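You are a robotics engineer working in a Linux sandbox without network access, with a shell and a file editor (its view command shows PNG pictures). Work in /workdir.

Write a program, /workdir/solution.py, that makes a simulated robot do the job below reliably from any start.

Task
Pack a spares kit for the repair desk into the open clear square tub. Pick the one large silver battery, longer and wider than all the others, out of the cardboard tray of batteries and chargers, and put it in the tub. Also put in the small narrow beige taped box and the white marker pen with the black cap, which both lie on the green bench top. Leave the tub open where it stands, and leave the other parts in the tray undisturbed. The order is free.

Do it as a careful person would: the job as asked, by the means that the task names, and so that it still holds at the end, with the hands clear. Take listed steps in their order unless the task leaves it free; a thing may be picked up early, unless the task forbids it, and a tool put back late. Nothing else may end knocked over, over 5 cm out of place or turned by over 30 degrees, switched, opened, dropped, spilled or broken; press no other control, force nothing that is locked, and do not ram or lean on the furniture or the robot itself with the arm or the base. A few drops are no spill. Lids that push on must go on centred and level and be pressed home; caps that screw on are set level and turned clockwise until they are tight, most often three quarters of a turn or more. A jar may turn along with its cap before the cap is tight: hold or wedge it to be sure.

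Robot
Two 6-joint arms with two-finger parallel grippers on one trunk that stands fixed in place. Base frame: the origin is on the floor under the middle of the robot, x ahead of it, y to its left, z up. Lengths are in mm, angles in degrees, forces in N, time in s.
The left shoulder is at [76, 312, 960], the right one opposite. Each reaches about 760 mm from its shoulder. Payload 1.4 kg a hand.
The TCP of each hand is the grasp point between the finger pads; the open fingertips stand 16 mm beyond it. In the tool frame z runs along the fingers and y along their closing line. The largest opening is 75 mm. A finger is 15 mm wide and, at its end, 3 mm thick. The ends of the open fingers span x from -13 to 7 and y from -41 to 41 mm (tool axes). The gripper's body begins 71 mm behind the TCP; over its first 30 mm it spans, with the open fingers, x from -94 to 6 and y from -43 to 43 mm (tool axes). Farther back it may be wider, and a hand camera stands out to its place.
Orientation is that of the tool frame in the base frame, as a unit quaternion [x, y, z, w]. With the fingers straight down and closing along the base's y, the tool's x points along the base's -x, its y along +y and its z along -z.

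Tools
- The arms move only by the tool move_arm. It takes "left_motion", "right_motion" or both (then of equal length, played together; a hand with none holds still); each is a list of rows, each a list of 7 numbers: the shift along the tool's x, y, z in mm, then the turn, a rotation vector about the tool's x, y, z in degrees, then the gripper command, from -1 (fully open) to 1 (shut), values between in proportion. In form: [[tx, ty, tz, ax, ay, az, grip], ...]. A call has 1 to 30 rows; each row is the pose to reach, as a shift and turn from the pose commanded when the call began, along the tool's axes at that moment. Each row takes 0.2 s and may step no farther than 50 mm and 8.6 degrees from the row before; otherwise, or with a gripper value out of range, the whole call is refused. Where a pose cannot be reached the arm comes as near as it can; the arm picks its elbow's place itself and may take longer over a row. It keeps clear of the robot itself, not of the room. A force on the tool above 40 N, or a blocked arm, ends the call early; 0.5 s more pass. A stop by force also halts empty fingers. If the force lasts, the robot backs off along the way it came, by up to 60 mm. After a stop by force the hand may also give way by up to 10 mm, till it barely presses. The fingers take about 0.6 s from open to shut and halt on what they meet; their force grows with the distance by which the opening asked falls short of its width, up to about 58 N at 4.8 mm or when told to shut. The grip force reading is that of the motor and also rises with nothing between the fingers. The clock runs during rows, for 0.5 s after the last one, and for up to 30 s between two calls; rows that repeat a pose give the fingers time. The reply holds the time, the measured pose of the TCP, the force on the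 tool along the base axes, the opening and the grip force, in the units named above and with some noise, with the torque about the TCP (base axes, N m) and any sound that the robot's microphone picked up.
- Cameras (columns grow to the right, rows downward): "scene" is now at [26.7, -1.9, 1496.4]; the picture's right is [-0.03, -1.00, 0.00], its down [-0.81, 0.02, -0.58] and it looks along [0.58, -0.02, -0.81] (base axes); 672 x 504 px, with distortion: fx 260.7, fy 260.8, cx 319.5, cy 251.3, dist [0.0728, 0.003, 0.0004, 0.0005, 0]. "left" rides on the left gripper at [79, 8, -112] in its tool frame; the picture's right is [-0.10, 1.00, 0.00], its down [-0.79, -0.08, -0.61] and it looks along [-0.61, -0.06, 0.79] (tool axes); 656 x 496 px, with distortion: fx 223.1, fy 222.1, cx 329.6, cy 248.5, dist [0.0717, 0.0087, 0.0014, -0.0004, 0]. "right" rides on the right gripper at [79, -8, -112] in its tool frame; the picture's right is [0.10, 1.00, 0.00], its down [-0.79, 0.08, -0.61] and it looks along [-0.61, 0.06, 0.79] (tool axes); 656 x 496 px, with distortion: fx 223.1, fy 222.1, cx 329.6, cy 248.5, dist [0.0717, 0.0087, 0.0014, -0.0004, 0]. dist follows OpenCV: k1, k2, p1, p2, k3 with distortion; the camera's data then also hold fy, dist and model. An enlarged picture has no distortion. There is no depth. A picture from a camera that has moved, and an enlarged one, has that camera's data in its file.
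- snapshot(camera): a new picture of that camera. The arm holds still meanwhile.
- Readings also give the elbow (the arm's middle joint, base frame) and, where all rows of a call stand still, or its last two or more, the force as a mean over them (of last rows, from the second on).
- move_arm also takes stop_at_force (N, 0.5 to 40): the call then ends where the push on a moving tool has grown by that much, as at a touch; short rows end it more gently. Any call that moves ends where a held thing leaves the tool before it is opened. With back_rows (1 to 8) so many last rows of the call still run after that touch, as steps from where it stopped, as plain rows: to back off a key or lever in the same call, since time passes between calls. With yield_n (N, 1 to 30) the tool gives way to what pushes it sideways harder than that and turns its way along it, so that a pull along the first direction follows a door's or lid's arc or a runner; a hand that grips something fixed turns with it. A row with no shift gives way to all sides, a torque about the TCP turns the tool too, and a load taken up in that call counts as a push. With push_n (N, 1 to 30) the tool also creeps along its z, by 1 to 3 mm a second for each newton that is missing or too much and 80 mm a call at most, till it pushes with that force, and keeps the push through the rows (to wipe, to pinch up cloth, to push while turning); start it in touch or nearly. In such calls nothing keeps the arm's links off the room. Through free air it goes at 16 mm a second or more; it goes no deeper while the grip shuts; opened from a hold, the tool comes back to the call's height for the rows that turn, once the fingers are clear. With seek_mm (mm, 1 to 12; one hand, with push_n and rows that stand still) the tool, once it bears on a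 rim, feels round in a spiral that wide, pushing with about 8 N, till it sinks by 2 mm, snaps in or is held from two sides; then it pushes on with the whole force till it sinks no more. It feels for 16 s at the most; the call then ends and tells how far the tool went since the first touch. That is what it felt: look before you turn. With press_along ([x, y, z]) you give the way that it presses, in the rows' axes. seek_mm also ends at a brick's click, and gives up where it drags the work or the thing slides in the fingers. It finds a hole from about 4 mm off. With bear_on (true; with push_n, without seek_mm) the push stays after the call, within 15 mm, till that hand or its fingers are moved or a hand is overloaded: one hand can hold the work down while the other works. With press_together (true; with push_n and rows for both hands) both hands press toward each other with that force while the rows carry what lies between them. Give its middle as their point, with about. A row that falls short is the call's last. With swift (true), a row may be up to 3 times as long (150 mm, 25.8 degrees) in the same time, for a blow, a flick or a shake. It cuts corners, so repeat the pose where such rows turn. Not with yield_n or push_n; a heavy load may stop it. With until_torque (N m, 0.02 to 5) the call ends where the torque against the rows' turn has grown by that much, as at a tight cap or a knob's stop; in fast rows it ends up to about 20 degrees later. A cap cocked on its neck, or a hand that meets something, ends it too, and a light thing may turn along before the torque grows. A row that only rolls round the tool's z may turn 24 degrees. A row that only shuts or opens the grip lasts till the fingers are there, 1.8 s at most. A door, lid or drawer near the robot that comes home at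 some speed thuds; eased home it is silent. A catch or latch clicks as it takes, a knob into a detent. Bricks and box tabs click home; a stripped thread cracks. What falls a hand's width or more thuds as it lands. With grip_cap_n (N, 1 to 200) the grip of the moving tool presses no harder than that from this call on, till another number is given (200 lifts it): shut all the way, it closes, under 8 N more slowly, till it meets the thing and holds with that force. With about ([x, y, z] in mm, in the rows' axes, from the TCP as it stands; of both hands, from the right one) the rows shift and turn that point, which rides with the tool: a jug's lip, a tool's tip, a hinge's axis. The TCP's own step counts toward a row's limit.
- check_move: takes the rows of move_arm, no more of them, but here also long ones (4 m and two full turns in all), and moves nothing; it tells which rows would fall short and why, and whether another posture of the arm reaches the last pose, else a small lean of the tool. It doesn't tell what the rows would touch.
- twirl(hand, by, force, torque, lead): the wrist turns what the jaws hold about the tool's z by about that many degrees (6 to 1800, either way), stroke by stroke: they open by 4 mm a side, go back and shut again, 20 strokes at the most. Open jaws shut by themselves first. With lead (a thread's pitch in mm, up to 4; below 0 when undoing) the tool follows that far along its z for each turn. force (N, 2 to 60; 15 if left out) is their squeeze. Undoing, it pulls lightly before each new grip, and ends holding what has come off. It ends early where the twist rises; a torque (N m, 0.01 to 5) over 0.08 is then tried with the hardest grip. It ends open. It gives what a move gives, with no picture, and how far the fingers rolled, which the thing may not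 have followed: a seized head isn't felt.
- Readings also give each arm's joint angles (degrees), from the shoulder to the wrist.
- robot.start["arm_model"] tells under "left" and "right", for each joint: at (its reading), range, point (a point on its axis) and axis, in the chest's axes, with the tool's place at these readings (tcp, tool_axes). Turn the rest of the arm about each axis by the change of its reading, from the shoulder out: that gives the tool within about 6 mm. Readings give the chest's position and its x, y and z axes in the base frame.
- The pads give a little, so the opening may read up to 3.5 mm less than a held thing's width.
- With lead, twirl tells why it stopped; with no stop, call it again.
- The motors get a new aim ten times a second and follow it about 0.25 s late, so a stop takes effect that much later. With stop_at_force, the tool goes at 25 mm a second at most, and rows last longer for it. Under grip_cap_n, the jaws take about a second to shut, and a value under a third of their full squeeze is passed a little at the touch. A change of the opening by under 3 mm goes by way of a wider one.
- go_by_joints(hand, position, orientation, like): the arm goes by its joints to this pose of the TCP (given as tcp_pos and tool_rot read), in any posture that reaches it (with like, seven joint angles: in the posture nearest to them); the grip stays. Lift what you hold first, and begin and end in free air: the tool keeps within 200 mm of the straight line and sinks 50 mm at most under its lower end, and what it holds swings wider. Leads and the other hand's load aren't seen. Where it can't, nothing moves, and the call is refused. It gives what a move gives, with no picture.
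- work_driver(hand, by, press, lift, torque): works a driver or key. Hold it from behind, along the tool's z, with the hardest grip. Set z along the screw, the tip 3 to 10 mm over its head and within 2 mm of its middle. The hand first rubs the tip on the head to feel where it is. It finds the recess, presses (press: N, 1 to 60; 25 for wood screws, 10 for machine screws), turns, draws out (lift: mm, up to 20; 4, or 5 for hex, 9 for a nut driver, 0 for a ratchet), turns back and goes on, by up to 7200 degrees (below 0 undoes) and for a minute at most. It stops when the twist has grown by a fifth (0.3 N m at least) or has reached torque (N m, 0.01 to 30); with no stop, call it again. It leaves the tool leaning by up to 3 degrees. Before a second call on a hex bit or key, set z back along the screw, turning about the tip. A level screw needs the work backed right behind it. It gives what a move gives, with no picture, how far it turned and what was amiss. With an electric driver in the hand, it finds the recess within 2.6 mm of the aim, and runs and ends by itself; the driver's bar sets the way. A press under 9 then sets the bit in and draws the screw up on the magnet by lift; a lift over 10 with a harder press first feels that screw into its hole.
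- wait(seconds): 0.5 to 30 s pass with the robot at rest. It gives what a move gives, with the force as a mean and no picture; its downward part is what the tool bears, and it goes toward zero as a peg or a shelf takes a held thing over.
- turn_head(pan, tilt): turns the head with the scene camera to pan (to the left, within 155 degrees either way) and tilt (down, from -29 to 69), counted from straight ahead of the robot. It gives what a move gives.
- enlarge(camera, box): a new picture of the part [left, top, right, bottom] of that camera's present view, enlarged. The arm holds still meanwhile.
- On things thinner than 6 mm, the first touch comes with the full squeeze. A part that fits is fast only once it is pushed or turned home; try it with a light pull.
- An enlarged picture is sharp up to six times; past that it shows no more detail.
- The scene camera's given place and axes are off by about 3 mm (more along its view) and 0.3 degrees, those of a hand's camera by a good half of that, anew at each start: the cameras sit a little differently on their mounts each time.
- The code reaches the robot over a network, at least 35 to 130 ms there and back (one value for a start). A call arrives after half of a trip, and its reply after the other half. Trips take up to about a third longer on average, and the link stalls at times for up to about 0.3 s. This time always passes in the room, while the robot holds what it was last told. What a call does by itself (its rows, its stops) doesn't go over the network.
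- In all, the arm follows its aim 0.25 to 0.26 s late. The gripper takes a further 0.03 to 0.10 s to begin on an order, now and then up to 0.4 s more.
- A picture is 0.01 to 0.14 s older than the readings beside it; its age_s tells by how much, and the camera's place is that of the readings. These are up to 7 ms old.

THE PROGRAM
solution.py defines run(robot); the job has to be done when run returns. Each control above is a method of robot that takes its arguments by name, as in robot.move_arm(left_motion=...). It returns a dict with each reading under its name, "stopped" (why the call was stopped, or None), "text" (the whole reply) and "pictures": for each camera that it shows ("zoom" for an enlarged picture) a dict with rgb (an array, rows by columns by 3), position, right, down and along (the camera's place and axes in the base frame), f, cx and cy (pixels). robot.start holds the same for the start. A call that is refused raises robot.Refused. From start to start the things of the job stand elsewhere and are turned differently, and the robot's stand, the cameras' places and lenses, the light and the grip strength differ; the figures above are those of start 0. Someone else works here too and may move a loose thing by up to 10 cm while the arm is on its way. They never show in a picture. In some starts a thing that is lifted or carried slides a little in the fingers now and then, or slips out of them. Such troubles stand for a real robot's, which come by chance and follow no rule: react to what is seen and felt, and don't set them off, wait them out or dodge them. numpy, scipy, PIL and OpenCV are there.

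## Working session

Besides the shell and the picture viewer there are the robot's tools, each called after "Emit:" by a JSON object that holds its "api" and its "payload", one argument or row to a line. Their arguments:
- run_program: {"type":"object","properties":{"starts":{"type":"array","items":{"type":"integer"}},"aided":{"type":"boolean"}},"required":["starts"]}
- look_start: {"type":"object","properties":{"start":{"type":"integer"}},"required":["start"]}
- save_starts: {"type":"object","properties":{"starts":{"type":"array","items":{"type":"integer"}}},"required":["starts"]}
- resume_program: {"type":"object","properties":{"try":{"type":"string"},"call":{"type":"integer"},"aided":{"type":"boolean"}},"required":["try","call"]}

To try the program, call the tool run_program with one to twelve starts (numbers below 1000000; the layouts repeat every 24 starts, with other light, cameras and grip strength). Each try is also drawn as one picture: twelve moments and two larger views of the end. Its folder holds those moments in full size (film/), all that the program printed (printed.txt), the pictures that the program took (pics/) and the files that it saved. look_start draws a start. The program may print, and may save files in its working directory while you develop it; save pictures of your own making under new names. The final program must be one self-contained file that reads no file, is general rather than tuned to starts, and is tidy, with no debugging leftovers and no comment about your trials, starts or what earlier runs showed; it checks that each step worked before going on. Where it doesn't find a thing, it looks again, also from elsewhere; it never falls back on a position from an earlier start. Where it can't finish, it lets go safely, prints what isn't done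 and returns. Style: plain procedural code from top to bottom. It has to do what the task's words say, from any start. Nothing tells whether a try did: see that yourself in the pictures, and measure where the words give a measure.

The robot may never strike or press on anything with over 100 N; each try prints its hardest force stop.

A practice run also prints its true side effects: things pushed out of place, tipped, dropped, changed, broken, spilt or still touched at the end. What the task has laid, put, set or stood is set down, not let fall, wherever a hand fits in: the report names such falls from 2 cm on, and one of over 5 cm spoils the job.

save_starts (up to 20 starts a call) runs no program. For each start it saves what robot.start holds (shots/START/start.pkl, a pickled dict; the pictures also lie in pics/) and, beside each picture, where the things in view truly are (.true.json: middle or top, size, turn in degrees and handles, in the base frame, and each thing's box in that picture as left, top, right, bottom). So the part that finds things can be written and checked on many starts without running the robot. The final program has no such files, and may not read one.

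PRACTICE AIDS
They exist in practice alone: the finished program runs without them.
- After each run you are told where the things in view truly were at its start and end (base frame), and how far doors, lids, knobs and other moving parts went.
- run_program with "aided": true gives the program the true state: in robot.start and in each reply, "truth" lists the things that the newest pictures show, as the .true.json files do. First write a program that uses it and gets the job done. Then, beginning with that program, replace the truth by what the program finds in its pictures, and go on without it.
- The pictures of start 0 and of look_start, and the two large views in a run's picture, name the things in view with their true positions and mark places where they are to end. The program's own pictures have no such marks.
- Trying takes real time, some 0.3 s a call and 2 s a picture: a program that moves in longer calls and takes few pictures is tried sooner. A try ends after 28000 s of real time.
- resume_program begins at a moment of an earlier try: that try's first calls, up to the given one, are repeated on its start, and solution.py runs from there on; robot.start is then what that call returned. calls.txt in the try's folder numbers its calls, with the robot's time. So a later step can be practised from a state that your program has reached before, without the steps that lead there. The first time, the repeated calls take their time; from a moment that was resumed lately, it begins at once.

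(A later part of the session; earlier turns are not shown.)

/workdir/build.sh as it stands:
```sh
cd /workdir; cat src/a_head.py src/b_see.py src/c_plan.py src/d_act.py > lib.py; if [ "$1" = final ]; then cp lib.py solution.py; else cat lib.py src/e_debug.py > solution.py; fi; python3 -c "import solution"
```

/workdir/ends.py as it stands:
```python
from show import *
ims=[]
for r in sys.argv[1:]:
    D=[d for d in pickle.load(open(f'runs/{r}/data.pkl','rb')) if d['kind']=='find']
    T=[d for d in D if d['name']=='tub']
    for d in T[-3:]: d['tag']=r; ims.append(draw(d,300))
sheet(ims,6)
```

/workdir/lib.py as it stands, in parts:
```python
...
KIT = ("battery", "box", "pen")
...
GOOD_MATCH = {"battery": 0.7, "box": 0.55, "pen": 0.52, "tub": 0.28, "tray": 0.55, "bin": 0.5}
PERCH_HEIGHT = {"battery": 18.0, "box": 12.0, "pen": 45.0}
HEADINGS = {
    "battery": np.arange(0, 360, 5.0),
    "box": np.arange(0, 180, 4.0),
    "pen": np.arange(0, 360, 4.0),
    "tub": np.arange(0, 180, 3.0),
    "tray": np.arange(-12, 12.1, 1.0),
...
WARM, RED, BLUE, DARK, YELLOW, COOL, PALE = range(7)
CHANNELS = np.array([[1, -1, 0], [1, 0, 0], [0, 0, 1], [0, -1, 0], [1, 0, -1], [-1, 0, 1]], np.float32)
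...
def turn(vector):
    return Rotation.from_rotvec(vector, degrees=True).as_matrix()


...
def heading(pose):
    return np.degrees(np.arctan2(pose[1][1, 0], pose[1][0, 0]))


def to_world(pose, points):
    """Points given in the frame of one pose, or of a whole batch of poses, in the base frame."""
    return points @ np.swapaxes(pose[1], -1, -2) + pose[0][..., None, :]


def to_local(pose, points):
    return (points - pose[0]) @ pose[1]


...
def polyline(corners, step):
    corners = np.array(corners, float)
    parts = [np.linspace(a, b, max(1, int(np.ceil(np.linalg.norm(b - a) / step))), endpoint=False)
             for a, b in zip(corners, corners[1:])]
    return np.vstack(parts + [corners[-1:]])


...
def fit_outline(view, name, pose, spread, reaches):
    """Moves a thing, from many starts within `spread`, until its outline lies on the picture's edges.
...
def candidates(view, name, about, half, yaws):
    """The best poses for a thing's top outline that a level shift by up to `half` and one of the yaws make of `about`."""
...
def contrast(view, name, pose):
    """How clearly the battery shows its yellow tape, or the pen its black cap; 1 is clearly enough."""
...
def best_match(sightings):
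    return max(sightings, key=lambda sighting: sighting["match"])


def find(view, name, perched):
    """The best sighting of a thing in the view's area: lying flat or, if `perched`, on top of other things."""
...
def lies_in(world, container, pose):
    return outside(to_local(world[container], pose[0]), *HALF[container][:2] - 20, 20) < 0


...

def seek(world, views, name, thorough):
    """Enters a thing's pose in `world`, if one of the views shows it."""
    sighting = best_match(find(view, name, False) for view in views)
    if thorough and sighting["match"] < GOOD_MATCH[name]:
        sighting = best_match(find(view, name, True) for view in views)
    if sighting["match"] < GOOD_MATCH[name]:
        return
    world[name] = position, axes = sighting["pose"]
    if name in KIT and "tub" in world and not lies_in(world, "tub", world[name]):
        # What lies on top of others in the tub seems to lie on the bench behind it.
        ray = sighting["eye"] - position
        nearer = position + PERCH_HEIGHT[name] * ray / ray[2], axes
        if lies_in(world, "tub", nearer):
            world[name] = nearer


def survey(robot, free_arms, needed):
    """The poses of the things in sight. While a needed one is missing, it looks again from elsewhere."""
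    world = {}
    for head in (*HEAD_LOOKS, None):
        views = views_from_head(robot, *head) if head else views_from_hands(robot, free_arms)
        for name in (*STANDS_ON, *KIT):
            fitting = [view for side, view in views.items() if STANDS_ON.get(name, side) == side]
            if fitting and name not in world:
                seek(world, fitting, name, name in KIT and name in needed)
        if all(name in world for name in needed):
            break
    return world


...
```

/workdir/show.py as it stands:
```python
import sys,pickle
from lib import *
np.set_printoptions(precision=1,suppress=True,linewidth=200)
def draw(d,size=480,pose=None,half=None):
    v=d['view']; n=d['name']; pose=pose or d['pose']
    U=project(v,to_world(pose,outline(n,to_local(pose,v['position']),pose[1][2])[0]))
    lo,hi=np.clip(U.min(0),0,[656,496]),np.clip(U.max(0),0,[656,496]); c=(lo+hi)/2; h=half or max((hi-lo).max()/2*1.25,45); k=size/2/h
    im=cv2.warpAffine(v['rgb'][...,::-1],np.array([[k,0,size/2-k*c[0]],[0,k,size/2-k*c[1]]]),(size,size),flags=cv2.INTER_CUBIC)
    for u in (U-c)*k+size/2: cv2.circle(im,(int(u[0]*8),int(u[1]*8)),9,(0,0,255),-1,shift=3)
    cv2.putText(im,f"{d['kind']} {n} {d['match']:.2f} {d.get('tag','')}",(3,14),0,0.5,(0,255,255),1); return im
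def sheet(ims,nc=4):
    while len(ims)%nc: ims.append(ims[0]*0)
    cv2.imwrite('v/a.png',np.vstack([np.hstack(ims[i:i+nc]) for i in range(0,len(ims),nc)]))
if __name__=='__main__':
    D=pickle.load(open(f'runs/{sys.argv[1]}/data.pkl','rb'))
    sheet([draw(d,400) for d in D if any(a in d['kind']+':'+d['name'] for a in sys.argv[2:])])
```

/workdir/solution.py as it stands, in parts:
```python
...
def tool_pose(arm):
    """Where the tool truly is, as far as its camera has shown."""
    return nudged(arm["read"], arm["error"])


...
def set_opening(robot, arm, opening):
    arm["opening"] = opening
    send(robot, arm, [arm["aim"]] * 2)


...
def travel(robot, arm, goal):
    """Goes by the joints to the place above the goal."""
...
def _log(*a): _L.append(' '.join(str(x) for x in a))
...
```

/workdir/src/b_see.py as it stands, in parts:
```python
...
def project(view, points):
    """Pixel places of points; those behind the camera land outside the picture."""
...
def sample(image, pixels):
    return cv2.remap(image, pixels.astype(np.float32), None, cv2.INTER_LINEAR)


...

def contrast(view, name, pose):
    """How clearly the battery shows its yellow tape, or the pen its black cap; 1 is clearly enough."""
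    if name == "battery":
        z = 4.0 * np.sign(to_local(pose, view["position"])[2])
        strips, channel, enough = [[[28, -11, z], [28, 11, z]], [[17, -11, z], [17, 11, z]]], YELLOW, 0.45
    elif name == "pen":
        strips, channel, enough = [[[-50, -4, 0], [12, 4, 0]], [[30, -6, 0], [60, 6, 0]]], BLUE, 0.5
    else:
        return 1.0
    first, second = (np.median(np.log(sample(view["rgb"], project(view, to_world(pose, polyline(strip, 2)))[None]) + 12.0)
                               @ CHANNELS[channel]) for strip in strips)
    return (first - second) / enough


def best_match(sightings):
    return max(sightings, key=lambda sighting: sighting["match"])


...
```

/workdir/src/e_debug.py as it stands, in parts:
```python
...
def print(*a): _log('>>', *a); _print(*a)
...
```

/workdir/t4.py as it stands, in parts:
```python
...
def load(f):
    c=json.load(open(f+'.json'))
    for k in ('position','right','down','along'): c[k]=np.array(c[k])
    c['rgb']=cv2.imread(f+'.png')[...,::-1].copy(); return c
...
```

```bash
cd /workdir && grep -n "pen" runs/013_start19/log.txt | cut -c1-200 | head -80; cat runs/013_start19/printed.txt
```

```text
4:   truth 1 marker pen [ 372.   97.  729. -163.    0.]
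10: find pen 0.79 [370.1  99.  729. ] h-163
20:  #25 open 0 -> 29.0 29.8 tool [566.7 428.  745.7]
39:  #41 open 38.2 -> 37.7 0.1 tool [639.8  74.2 750.2]
46: find pen 0.79 [370.5  99.2 729. ] h-163
54:  #64 open 0 -> 48.4 30.9 tool [366.2 -84.8 748.3]
74:  #80 open 57.9 -> 58.3 0.1 tool [612.1  52.7 758.7]
81: find pen 0.80 [370.7  99.2 729. ] h-163
82:PLAN pen left 1 11 [ 0.2 39.4 -0.3] [  0.    1.    6.4 -45.2  39.5  -0. ]
83: locate pen 0.90 cost 0.3 err [-19.2  -2.4   8.3  -1.5  -3.9  -1.9] at [370.  106.4 727. ]
85: locate pen 0.84 cost 0.6 err [-17.2  -3.4   6.3  -1.8  -4.1  -1.8] at [367.5 101.  731.3]
87: locate pen 0.77 cost 1.9 err [-19.7  -3.3   8.7  -2.   -3.2  -1.9] at [375.3 100.2 726.1]
90:   truth 104 marker pen [ 374.   91.  730. -164.    6.]
91:  #104 open 0 -> 15.7 31.4 tool [366.7  97.7 739.8]
92: inhand pen 0.51 [ 3.5  0.  11.5] -> [ 4.7 -1.   5.9] [-0.7  1.2 -0.3]
93:   truth 106 marker pen [ 374.   92.  848. -164.    6.]
95:   truth 108 marker pen [471.  66. 876. 169.  18.]
96:   truth 109 marker pen [554.  94. 867. 136.  18.]
97: inhand pen 0.71 [ 4.7 -1.   5.9] -> [ 3.8 -1.6  5.8] [0.7 0.6 0.2]
100:   truth 112 marker pen [609.  54. 846. 135.   4.]
101: inhand pen 0.69 [ 3.8 -1.6  5.8] -> [ 4.2 -1.8  5.9] [ 0.3 -0.1  0.1]
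104:   truth 115 marker pen [617.  50. 837. 134.   5.]
106:   truth 117 marker pen [617.  49. 803. 134.   5.]
109:   truth 119 marker pen [619.  49. 782. 134.   5.]
112:   truth 121 marker pen [619.  46. 781. 135.  40.]
113:  #121 open 25.2 -> 25.8 0.2 tool [615.   46.6 787.1]
115:   truth 122 marker pen [615.  46. 779. 135.  43.]
122: find pen 0.47 [435.2 208.2 774. ] h-16
125: find pen 0.55 [210.6 -39.1 729. ] h91
126:PLAN pen right -1 9 [-8.2  5.5 -0.2] [  5.5 -31.7   5.2  16.2  47.  -15.9]
127: locate pen 0.39 cost -1.0 err [0. 0. 0. 0. 0. 0.] at [256.7  13.6 710.7]
128:>> Fetching the pen: the hand's camera does not show the pen where it was.
135: find pen 0.44 [474.1 501.9 773.1] h-109
138: find pen 0.55 [210.8 -38.8 729. ] h91
139:PLAN pen right -1 9 [-8.1  5.5 -0.2] [  5.5 -31.6   5.3  16.3  47.  -15.9]
140: locate pen 0.34 cost -1.0 err [0. 0. 0. 0. 0. 0.] at [254.   14.6 725.7]
141:>> Fetching the pen: the hand's camera does not show the pen where it was.
148: find pen 0.43 [474.  501.8 773.1] h-110
151: find pen 0.56 [210.6 -37.9 729. ] h91
152:PLAN pen right -1 9 [-8.3  5.6 -0.3] [  5.5 -31.6   5.2  16.4  47.  -15.9]
153: locate pen 0.36 cost -1.0 err [0. 0. 0. 0. 0. 0.] at [254.8  19.  723.2]
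154:>> Fetching the pen: the hand's camera does not show the pen where it was.
161: find pen 0.46 [435.1 208.1 773.9] h-16
164: find pen 0.55 [210.7 -39.2 729. ] h91
165:PLAN pen right -1 9 [-8.4  5.6 -0.3] [  5.5 -31.6   5.2  16.4  47.  -15.9]
166: locate pen 0.35 cost -1.0 err [0. 0. 0. 0. 0. 0.] at [256.2  13.2 717.4]
167:>> Fetching the pen: the hand's camera does not show the pen where it was.
174: find pen 0.46 [435.1 207.1 774.1] h-17
177: find pen 0.56 [210.6 -39.  729. ] h91
180:>> Not done: the pen is not in the tub.
Fetching the pen: the hand's camera does not show the pen where it was.
Fetching the pen: the hand's camera does not show the pen where it was.
Fetching the pen: the hand's camera does not show the pen where it was.
Fetching the pen: the hand's camera does not show the pen where it was.
The battery is in the tub.
The box is in the tub.
Not done: the pen is not in the tub.
```

```bash
cd /workdir && python3 show.py 013_start19 find:pen && cp v/a.png v/b.png && python3 ends.py 013_start19
```

```text
(no output)
```

View /workdir/v/b.png

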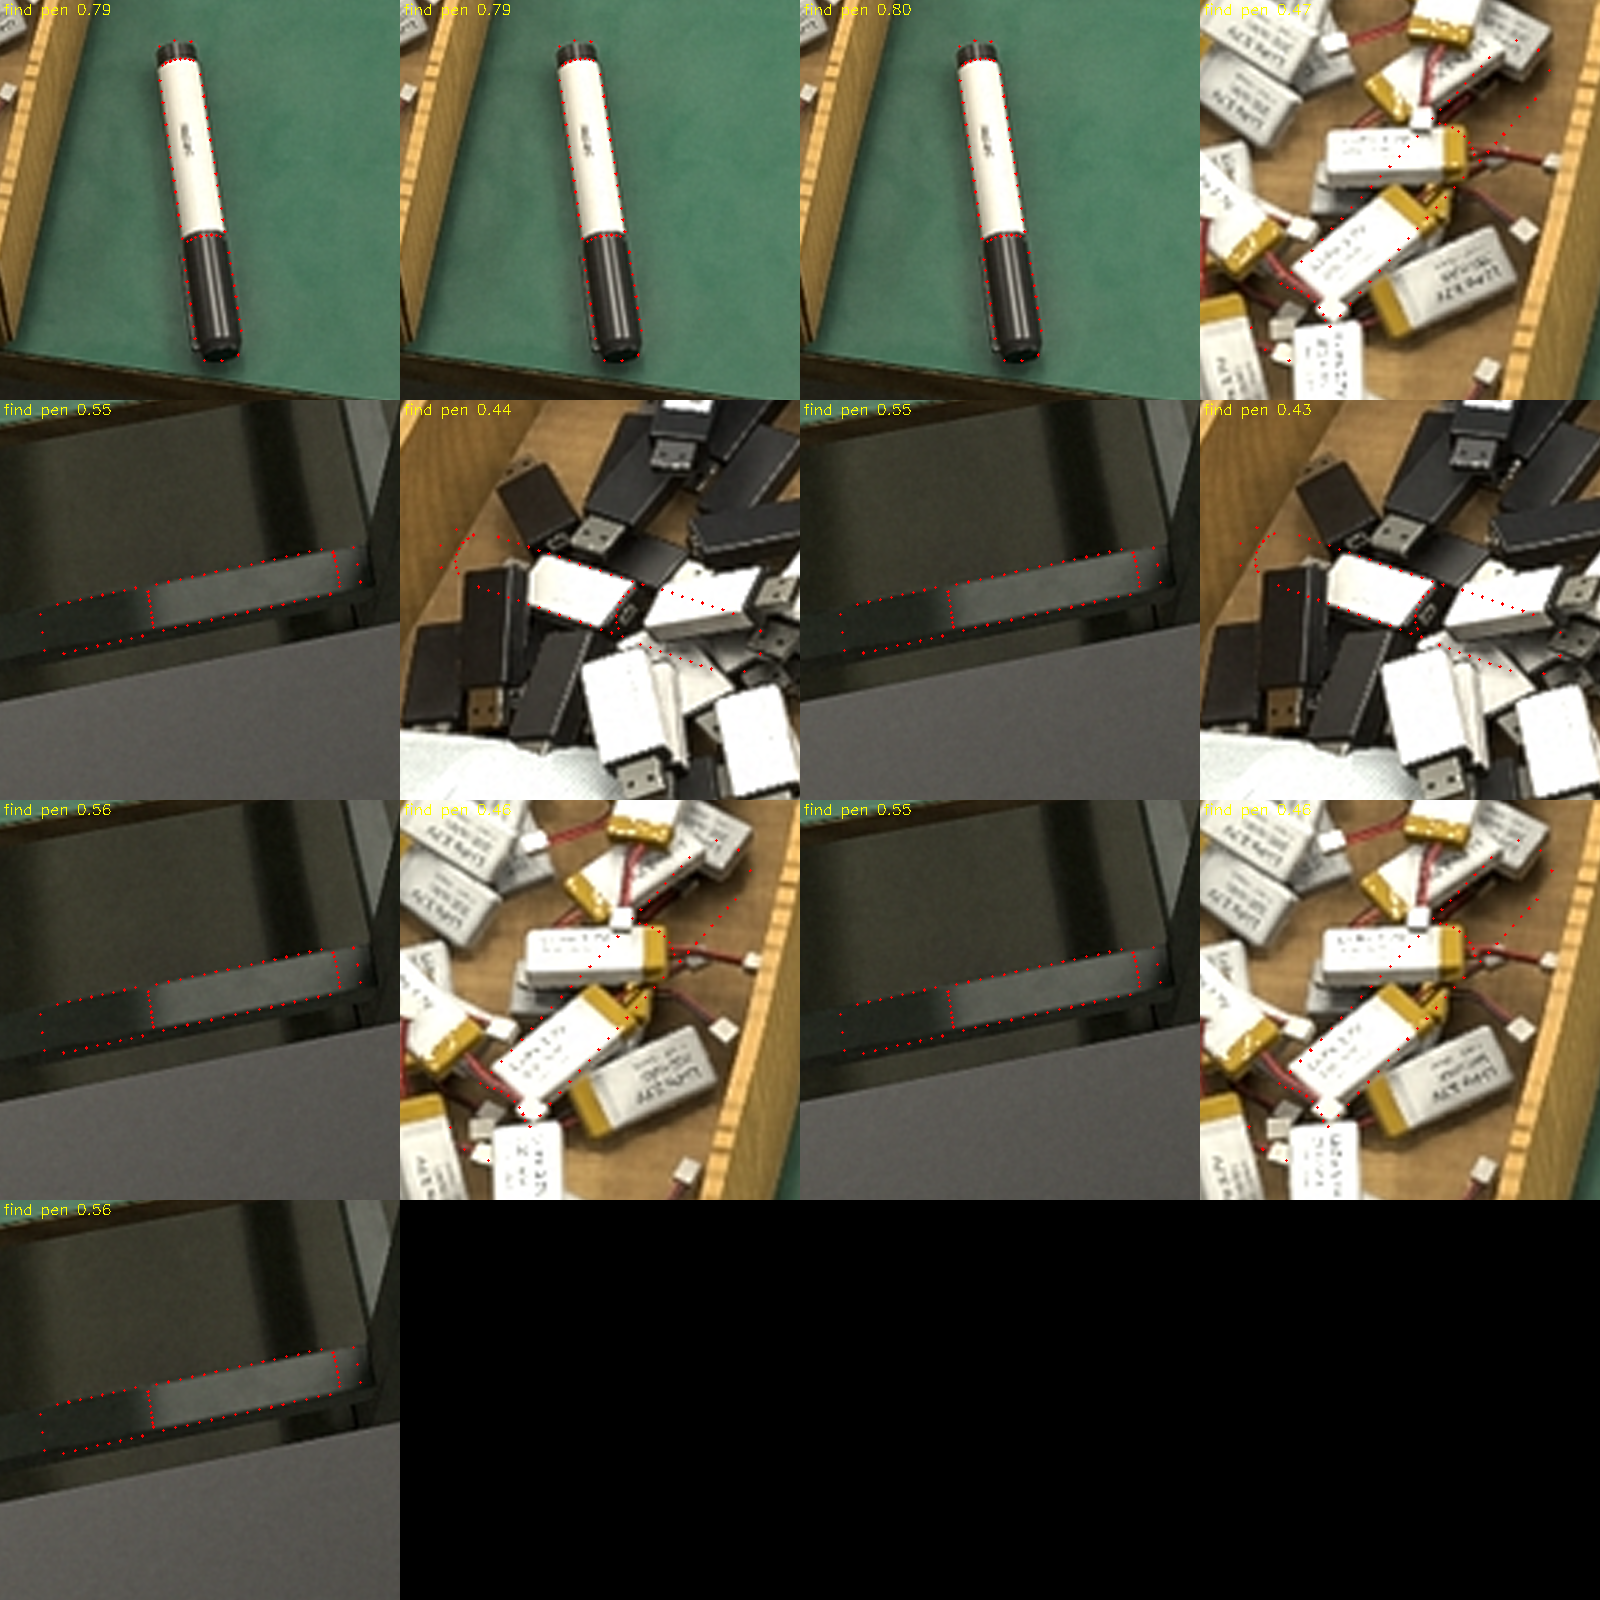

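View /workdir/v/a.png

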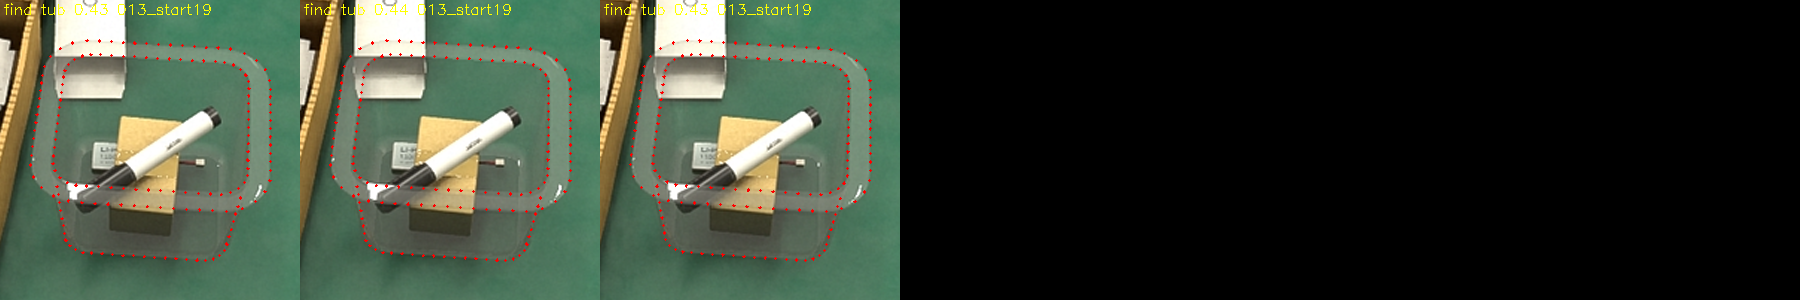

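```bash
cd /workdir && cat > t20.py <<'EOF'
from show import *
import glob,time
def fit_near(view,name,about):
    out=[]
    for tilt in ([0,0,0],[0,18,0],[0,-18,0]):
        for pose in candidates(view,name,(about,turn(tilt)),90,HEADINGS[name]):
            s=fit_outline(view,name,pose,[8,6,10,10,10,4],[6,3]); s['c']=contrast(view,name,s['pose']); out.append(s)
    return out
D=[d for d in pickle.load(open('runs/013_start19/data.pkl','rb')) if d['kind']=='find' and d['name']=='tub']
d=D[-1]; v=d['view']
print(v['middle'],v['half'],v['rgb'].shape)
for z in (774,784):
  for s in fit_near(v,'pen',np.r_[d['pose'][0][:2],z]): print(round(s['match'],2),round(s['c'],2),s['pose'][0],heading(s['pose']))
for p in (False,True):
    s=find(v,'pen',p); print(p,s['match'],s['pose'][0])
EOF
python3 t20.py; grep -h "find" runs/013_start*/log.txt | awk '{print $2,$3}' | sort | uniq -c | awk '{printf "%s:%s(%s) ", $2,$3,$1}'
```

```text
(570.0, -90.0) 335 (506, 672, 3)
0.56 1.71 [619.1  48.2 771. ] 136.63755517327536
0.45 1.66 [645.2  22.7 774.2] -43.63350318092332
0.42 0.0 [572.4  45.  777.4] -93.53391858686233
0.45 1.72 [616.8  50.3 770.9] 128.21876287430126
0.39 0.45 [593.1  40.  773.1] -23.083686108663596
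0.41 -0.03 [572.1  47.3 777.7] -79.86641416393101
0.36 1.75 [646.9  22.7 773.3] -56.183228882604716
0.4 0.65 [643.9  57.8 774.6] 111.02379798114872
0.33 0.95 [583.6  31.6 773.1] 97.2495516384794
0.56 1.71 [610.1  48.  781.8] 137.26497069752676
0.45 1.65 [637.2  22.5 783. ] -42.61448113797833
0.42 -0.02 [565.4  44.2 786.8] -94.3218655460751
0.41 1.66 [607.9  50.3 780.6] 128.23124375082907
0.42 -0.02 [565.6  46.7 786.2] -81.37641306820711
0.4 0.53 [584.9  39.3 782.5] -22.641959744346998
0.41 0.67 [634.7  57.4 785. ] 111.81487816165112
0.32 0.9 [576.   31.3 782.5] 97.75697495336274
0.35 1.84 [602.5  55.3 785.3] 154.5697536948322
False 0.4967019673072481 [658.5  46.9 729. ]
True 0.3511992211166086 [469.1 163.8 773.6]
battery:0.51(3) battery:0.52(5) battery:0.53(4) battery:0.54(7) battery:0.55(3) battery:0.56(4) battery:0.57(2) battery:0.58(1) battery:0.59(2) battery:0.60(1) battery:0.61(1) battery:0.76(2) battery:0.79(2) battery:0.80(2) battery:0.81(1) battery:0.82(2) battery:0.83(4) battery:0.84(1) battery:0.85(1) battery:0.86(2) battery:0.87(1) battery:0.89(2) battery:0.90(1) battery:0.91(4) bin:0.77(1) bin:0.78(4) bin:0.80(4) bin:0.81(14) bin:0.82(4) bin:0.83(10) bin:0.84(16) box:0.41(1) box:0.43(11) box:0.48(1) box:0.51(1) box:0.52(2) box:0.53(2) box:0.54(2) box:0.56(1) box:0.58(1) box:0.60(1) box:0.61(1) box:0.62(1) box:0.65(2) box:0.66(2) box:0.68(2) box:0.69(1) box:0.70(3) box:0.79(2) box:0.82(2) box:0.83(2) box:0.84(2) box:0.85(4) box:0.86(7) box:0.87(4) pen:0.43(1) pen:0.44(1) pen:0.46(2) pen:0.47(1) pen:0.52(2) pen:0.55(3) pen:0.56(3) pen:0.57(1) pen:0.59(1) pen:0.60(2) pen:0.61(3) pen:0.64(1) pen:0.65(6) pen:0.66(1) pen:0.69(6) pen:0.71(6) pen:0.72(4) pen:0.73(2) pen:0.74(3) pen:0.76(3) pen:0.77(1) pen:0.78(2) pen:0.79(2) pen:0.80(1) tray:0.79(1) tray:0.80(3) tray:0.81(6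) tray:0.82(22) tray:0.83(20) tray:0.84(1) tub:0.41(1) tub:0.42(3) tub:0.43(3) tub:0.44(3) tub:0.45(6) tub:0.46(5) tub:0.47(8) tub:0.48(6) tub:0.49(2) tub:0.50(9) tub:0.51(5) tub:0.53(1) tub:0.55(1) 
```

```bash
cd /workdir && cat > t21.py <<'EOF'
from show import *
import glob
for r in sorted(glob.glob('runs/01[123]_*')):
    D=pickle.load(open(r+'/data.pkl','rb'))
    print(r[5:], ' '.join(f"{d['match']:.2f}/{0.5*contrast(d['view'],'pen',d['pose']):.2f}" for d in D if d['kind']=='find' and d['name']=='pen'))
EOF
python3 t21.py; nproc; grep -B6 -A3 "not between" runs/01[0123]*/log.txt | grep -E "truth|!!|>>" | cut -c1-170 | head -40
```

```text
011_start17 0.72/1.31 0.70/1.31 0.71/1.26 0.54/1.07
011_start2 0.80/1.04 0.79/1.03 0.79/1.05 0.79/0.97 0.60/1.08
011_start3 0.68/1.05 0.71/1.08 0.72/1.07 0.58/1.14
011_start4 0.75/1.46 0.74/1.47 0.75/1.44 0.56/1.42
011_start5 0.79/1.30 0.79/1.27 0.79/1.33 0.57/1.19
011_start8 0.71/1.27 0.71/1.23 0.71/1.29 0.71/1.30 0.71/1.28 0.58/1.39
012_start7 0.60/1.95 0.77/1.37 0.75/1.41 0.65/1.08
013_start10 0.65/1.48 0.65/1.47 0.66/1.44 0.52/0.90
013_start11 0.71/1.14 0.71/1.14 0.71/1.13 0.61/1.39
013_start12 0.74/1.06 0.74/1.04 0.74/1.03 0.61/1.02
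013_start13 0.78/1.19 0.77/1.18 0.78/1.19 0.52/1.40
013_start14 0.71/1.41 0.71/1.28 0.71/1.26 0.57/1.35
013_start15 0.69/1.30 0.69/1.26 0.69/1.33 0.61/0.93
013_start18 0.69/1.19 0.69/1.16 0.69/1.17 0.60/0.95
013_start19 0.79/1.17 0.79/1.16 0.80/1.16 0.47/1.96 0.55/0.84 0.44/0.88 0.55/0.84 0.43/0.90 0.56/0.84 0.46/1.87 0.55/0.85 0.46/1.92 0.56/0.84
013_start40 0.72/1.00 0.72/0.99 0.73/0.97 0.60/1.08
013_start41 0.72/1.40 0.73/1.37 0.72/1.38 0.64/1.46
013_start6 0.76/1.29 0.76/1.29 0.76/1.28 0.59/1.39
013_start9 0.65/1.47 0.65/1.51 0.65/1.47 0.65/1.49 0.56/1.14
2
runs/010_start17/log.txt-   truth 44 large battery [629. 356. 729. -86.   1.]
runs/010_start17/log.txt:>> the battery is not between the fingers
runs/010_start17/log.txt-   truth 67 large battery [652. 359. 728. -81.   0.]
runs/010_start17/log.txt:>> the battery is not between the fingers
runs/010_start8/log.txt-   truth 19 large battery [640. 357. 728. -83.   0.]
runs/010_start8/log.txt:>> the battery is not between the fingers
runs/010_start8/log.txt-   truth 41 large battery [657. 358. 728. -83.   0.]
runs/010_start8/log.txt:>> the battery is not between the fingers
runs/011_start8/log.txt-   truth 20 large battery [617. 356. 731. -92.   3.]
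runs/011_start8/log.txt-   !! 22 move_arm stopped in row 17 (left hand): the held thing left the tool; the commanded pose is now the measured one | left joints allow a tu
runs/011_start8/log.txt-   truth 22 large battery [609. 353. 731. -86.   3.]
runs/011_start8/log.txt->> stopped in row 17 (left hand): the held thing left the tool; the commanded pose is now the measured one
runs/011_start8/log.txt:>> the battery is not between the fingers
```

```bash
cd /workdir && grep -H ">>" runs/01[0123]*/log.txt | grep -v ">> The" | cut -c1-220
```

```text
runs/010_start17/log.txt:>> stopped in row 10 (left hand): the held thing left the tool; the commanded pose is now the measured one
runs/010_start17/log.txt:>> the battery is not between the fingers
runs/010_start17/log.txt:>> the battery is not between the fingers
runs/010_start17/log.txt:>> the fingers did not get down round the battery
runs/010_start17/log.txt:>> the fingers did not get down round the battery
runs/010_start17/log.txt:>> the fingers did not get down round the battery
runs/010_start17/log.txt:>> the fingers did not get down round the battery
runs/010_start8/log.txt:>> the battery is not between the fingers
runs/010_start8/log.txt:>> the battery is not between the fingers
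runs/010_start8/log.txt:>> the fingers did not get down round the battery
runs/010_start8/log.txt:>> the fingers did not get down round the battery
runs/010_start8/log.txt:>> the fingers did not get down round the battery
runs/010_start8/log.txt:>> the fingers did not get down round the battery
runs/010_start8/log.txt:>> the fingers did not get down round the battery
runs/011_start2/log.txt:>> the left hand's camera does not show the tub where it was
runs/011_start8/log.txt:>> stopped in row 17 (left hand): the held thing left the tool; the commanded pose is now the measured one
runs/011_start8/log.txt:>> the battery is not between the fingers
runs/011_start8/log.txt:>> the box has moved
runs/013_start19/log.txt:>> Fetching the pen: the hand's camera does not show the pen where it was.
runs/013_start19/log.txt:>> Fetching the pen: the hand's camera does not show the pen where it was.
runs/013_start19/log.txt:>> Fetching the pen: the hand's camera does not show the pen where it was.
runs/013_start19/log.txt:>> Fetching the pen: the hand's camera does not show the pen where it was.
runs/013_start19/log.txt:>> Not done: the pen is not in the tub.
runs/013_start9/log.txt:>> Fetching the box: the box has moved.
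```

```bash
cd /workdir && cp -r src src_013 && python3 - <<'EOF'
import re
p='src/b_see.py'; s=open(p).read()
a=s.index('def contrast('); b=s.index('def best_match')
s=s[:a]+'''def contrast(view, name, pose):
    """How clearly the battery shows its yellow tape, or the pen its white barrel; 1 is clearly enough."""
    def level(channel, *strip):
        colours = sample(view["rgb"], project(view, to_world(pose, polyline(strip, 2)))[None]) if strip else view["rgb"][::9, ::9]
        return np.median(np.log(colours + 12.0) @ CHANNELS[channel])

    if name == "battery":
        z = 4.0 * np.sign(to_local(pose, view["position"])[2])
        return (level(YELLOW, [28, -11, z], [28, 11, z]) - level(YELLOW, [17, -11, z], [17, 11, z])) / 0.45
    if name == "pen":
        return (level(BLUE, [-50, -4, 0], [12, 4, 0]) - max(level(BLUE, [30, -6, 0], [60, 6, 0]), level(BLUE))) / 0.5
    return 1.0


'''+s[b:]
open(p,'w').write(s)
EOF
sh build.sh && python3 t21.py; ls shots | tr '\n' ' '; cat t16.py | head -40
```

```text
011_start17 0.72/1.11 0.70/1.10 0.71/1.08 0.54/1.01
011_start2 0.80/1.04 0.79/1.03 0.79/1.05 0.79/0.97 0.60/1.08
011_start3 0.68/1.05 0.71/1.08 0.72/1.07 0.58/1.14
011_start4 0.75/0.85 0.74/0.83 0.75/0.84 0.56/0.90
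011_start5 0.79/1.06 0.79/1.07 0.79/1.04 0.57/1.03
011_start8 0.71/1.07 0.71/1.07 0.71/1.07 0.71/1.08 0.71/1.08 0.58/1.10
012_start7 0.60/1.13 0.77/1.11 0.75/1.10 0.65/1.08
013_start10 0.65/1.13 0.65/1.13 0.66/1.11 0.52/0.90
013_start11 0.71/0.84 0.71/0.84 0.71/0.82 0.61/1.00
013_start12 0.74/0.93 0.74/0.92 0.74/0.91 0.61/0.87
013_start13 0.78/1.06 0.77/1.06 0.78/1.05 0.52/1.22
013_start14 0.71/1.20 0.71/1.20 0.71/1.18 0.57/1.32
013_start15 0.69/0.99 0.69/0.99 0.69/0.99 0.61/0.93
013_start18 0.69/1.09 0.69/1.09 0.69/1.06 0.60/0.95
013_start19 0.79/1.07 0.79/1.06 0.80/1.03 0.47/1.38 0.55/0.20 0.44/0.88 0.55/0.20 0.43/0.90 0.56/0.18 0.46/1.37 0.55/0.21 0.46/1.39 0.56/0.21
013_start40 0.72/1.00 0.72/0.99 0.73/0.97 0.60/1.08
013_start41 0.72/1.25 0.73/1.25 0.72/1.23 0.64/1.19
013_start6 0.76/1.03 0.76/1.05 0.76/1.01 0.59/1.12
013_start9 0.65/1.02 0.65/1.05 0.65/1.07 0.65/1.02 0.56/1.11
0 1 10 11 12 13 14 15 16 17 18 19 2 3 4 5 6 7 8 9 from show import *
import glob
ims=[]
for r in sorted(glob.glob('runs/011_*'))+['runs/009_start0','runs/009_start1','runs/010_start16']:
    D=[d for d in pickle.load(open(r+'/data.pkl','rb')) if d['kind']=='find']
    tray=[d for d in D if d['name']=='tray'][-1]; first={n:[d for d in D if d['name']==n][0] for n in ('tub','box','pen')}
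    v=dict(first['tub']['view']); out=[]
    def paint(v,n):
        v=dict(v); im=v['rgb'].copy(); m=np.zeros(im.shape[:2],np.uint8)
        cv2.fillConvexPoly(m,cv2.convexHull(project(v,to_world(first[n]['pose'],box_corners(HALF[n]+4))).astype(np.int32)),255)
        v['rgb']=cv2.inpaint(im,m,3,cv2.INPAINT_TELEA); return v
    for n,vv,mid in (('battery',dict(tray['view']),(550,370)),('battery',v,(560,-90)),('box',paint(v,'box'),(560,-90)),('pen',paint(v,'pen'),(560,-90)),('tub',paint(v,'tub'),(560,-90)),('box',dict(tray['view']),(550,370)),('pen',dict(tray['view']),(550,370))):
        s=find(vv,n,mid,330); out.append(f"{n} {s['match']:.2f}"); ims.append((n,s['match'],draw(dict(view=vv,name=n,pose=s['pose'],match=s['match'],kind=r[-7:]),300)))
    print(r,out)
sheet([i for n in ('battery','box','pen') for _,m,i in sorted([a for a in ims if a[0]==n],key=lambda a:-a[1])[:5]],5)
```

```bash
cd /workdir && python3 - <<'EOF'
p='src/d_act.py'; s=open(p).read()
a=s.index('def seek('); b=s.index('def survey(')
s=s[:a]+'''def seek(world, views, name, thorough):
    """Enters a thing's pose in `world`, if one of the views shows it. The tub gets a search of its own."""
    may_be_packed = name in KIT and "tub" in world
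    if may_be_packed:
        views = views + [{**view, "middle": world["tub"][0][:2], "half": 100} for view in views]
    sighting = best_match(find(view, name, False) for view in views)
    if thorough and sighting["match"] < GOOD_MATCH[name]:
        sighting = best_match(find(view, name, True) for view in views)
    if sighting["match"] < GOOD_MATCH[name]:
        return
    world[name] = position, axes = sighting["pose"]
    if may_be_packed and not lies_in(world, "tub", world[name]):
        # What lies on top of others in the tub seems to lie on the bench behind it.
        ray = sighting["eye"] - position
        nearer = position + PERCH_HEIGHT[name] * ray / ray[2], axes
        if lies_in(world, "tub", nearer):
            world[name] = nearer


'''+s[b:]
open(p,'w').write(s)
EOF
sh build.sh; cat > t22.py <<'EOF'
from show import *
import lib,glob,time
last={}
_b=lib.best_match
def bm(x):
    last['s']=_b(x); return last['s']
lib.best_match=bm
for r in sorted(glob.glob('runs/013_*'))[int(sys.argv[1])::2]:
    D=[d for d in pickle.load(open(r+'/data.pkl','rb')) if d['kind']=='find']
    out=[]
    T=[d for d in D if d['name']=='tub']
    if r.endswith('t19'): T=T[:4]
    if r.endswith('t9'): T=T[:2]+T[3:]
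    for d,n in zip(T[1:],KIT):
        w={'tub':d['pose']}; t=time.time(); seek(w,[dict(d['view'])],n,True)
        out.append(f"{n} {last['s']['match']:.2f} {n in w and lies_in(w,'tub',w[n])} {time.time()-t:.1f}s")
    print(r[5:],out,flush=True)
EOF
(python3 t22.py 0 & python3 t22.py 1; wait)
```

```text
013_start11 ['battery 0.86 True 2.6s', 'box 0.69 True 4.9s', 'pen 0.61 True 2.0s']
013_start13 ['battery 0.91 True 2.6s', 'box 0.62 True 4.7s', 'pen 0.52 True 2.2s']
013_start10 ['battery 0.86 True 2.6s', 'box 0.68 True 23.5s', 'pen 0.53 True 2.1s']
013_start15 ['battery 0.90 True 2.6s', 'box 0.65 True 4.9s', 'pen 0.61 True 2.1s']
013_start12 ['battery 0.91 True 2.7s', 'box 0.58 True 4.8s', 'pen 0.61 True 2.1s']
013_start19 ['battery 0.91 True 2.7s', 'box 0.56 True 4.8s', 'pen 0.57 True 8.2s']
013_start14 ['battery 0.87 True 2.8s', 'box 0.68 True 5.1s', 'pen 0.59 True 2.0s']
013_start41 ['battery 0.82 True 2.7s', 'box 0.66 True 4.8s', 'pen 0.64 True 2.1s']
013_start18 ['battery 0.91 True 2.7s', 'box 0.60 True 4.7s', 'pen 0.60 True 2.1s']
013_start9 ['battery 0.89 True 2.6s', 'box 0.70 True 4.7s', 'pen 0.56 True 2.1s']
013_start40 ['battery 0.80 True 2.4s', 'box 0.61 True 4.8s', 'pen 0.60 True 2.0s']
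013_start6 ['battery 0.83 True 2.7s', 'box 0.65 True 4.9s', 'pen 0.59 True 2.0s']
```

```bash
cd /workdir && cat > t23.py <<'EOF'
from show import *
import lib,glob,time
for r in sorted(glob.glob('runs/013_*'))[int(sys.argv[1])::2]:
    D=[d for d in pickle.load(open(r+'/data.pkl','rb')) if d['kind']=='find']
    out=[]
    T=[d for d in D if d['name']=='tub']
    if r.endswith('t19'): T=T[:4]
    if r.endswith('t9'): T=T[:2]+T[3:]
    for k,n in ((0,'battery'),(1,'box'),(2,'pen'),(3,'pen')):
        d=T[k]; v={**d['view'],'middle':d['pose'][0][:2],'half':100,'fields':{}}
        out.append(f"{n}{k} "+'/'.join(f"{find(v,n,p)['match']:.2f}" for p in (False,True)))
    print(r[5:],out,flush=True)
EOF
(python3 t23.py 0 & python3 t23.py 1; wait)
```

```text
013_start11 ['battery0 0.00/0.01', 'box1 0.34/0.37', 'pen2 0.32/0.37', 'pen3 0.60/0.67']
013_start10 ['battery0 0.02/0.12', 'box1 0.36/0.37', 'pen2 0.35/0.38', 'pen3 0.53/0.61']
013_start13 ['battery0 0.03/0.04', 'box1 0.34/0.38', 'pen2 0.33/0.44', 'pen3 0.52/0.60']
013_start12 ['battery0 0.33/0.35', 'box1 0.35/0.39', 'pen2 0.25/0.24', 'pen3 0.57/0.67']
013_start15 ['battery0 0.10/0.11', 'box1 0.32/0.44', 'pen2 0.24/0.33', 'pen3 0.56/0.63']
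013_start14 ['battery0 0.00/0.03', 'box1 0.32/0.42', 'pen2 0.33/0.38', 'pen3 0.59/0.62']
013_start19 ['battery0 0.14/0.15', 'box1 0.27/0.42', 'pen2 0.36/0.44', 'pen3 0.51/0.57']
013_start18 ['battery0 0.01/0.03', 'box1 0.37/0.41', 'pen2 0.37/0.44', 'pen3 0.60/0.75']
013_start41 ['battery0 0.02/0.52', 'box1 0.31/0.37', 'pen2 0.41/0.43', 'pen3 0.64/0.78']
013_start40 ['battery0 0.01/0.51', 'box1 0.29/0.35', 'pen2 0.31/0.37', 'pen3 0.59/0.70']
013_start9 ['battery0 0.01/0.05', 'box1 0.34/0.41', 'pen2 0.39/0.45', 'pen3 0.56/0.61']
013_start6 ['battery0 0.03/0.08', 'box1 0.28/0.38', 'pen2 0.31/0.35', 'pen3 0.58/0.64']
```

```bash
cd /workdir && cat > src/f_stress.py <<'EOF'

_lower = lower_into_tub; _done = {}
def lower_into_tub(robot, world, name, plan, least_match):
    rnd = np.random.default_rng(int(abs(robot.start['left_tcp_pos'][0] * 1000 + robot.start['right_tcp_pos'][1] * 10)) + len(_done))
    arm = plan['arm']
    if name not in _done:
        _done[name] = 1
        part = rnd.uniform(0.12, 0.62) if name == 'battery' else rnd.uniform(0.0, 0.5)
        t = tool_pose(arm)
        travel(robot, arm, (t[0] + part * (world['tub'][0] - t[0]) * [1, 1, 0], t[1]))
        _log('STRESS drop', name, part, tool_pose(arm)[0])
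        w = arm['width']; set_opening(robot, arm, min(75, w + 12)); robot.wait(seconds=0.5); set_opening(robot, arm, 0)
    elif 'tub' not in _done and rnd.uniform() < 0.5:
        _done['tub'] = 1
        a = rnd.uniform(0, 6.28); d = rnd.uniform(30, 90) * np.array([np.cos(a), np.sin(a), 0])
        _log('STRESS tub', d)
        for n in KIT:
            if n in world and lies_in(world, 'tub', world[n]): world[n] = world[n][0] + d, world[n][1]
        world['tub'] = world['tub'][0] + d, world['tub'][1]
    return _lower(robot, world, name, plan, least_match)
EOF
sh build.sh && cat src/f_stress.py >> solution.py && python3 -c "import solution"
```

```text
(no output)
```

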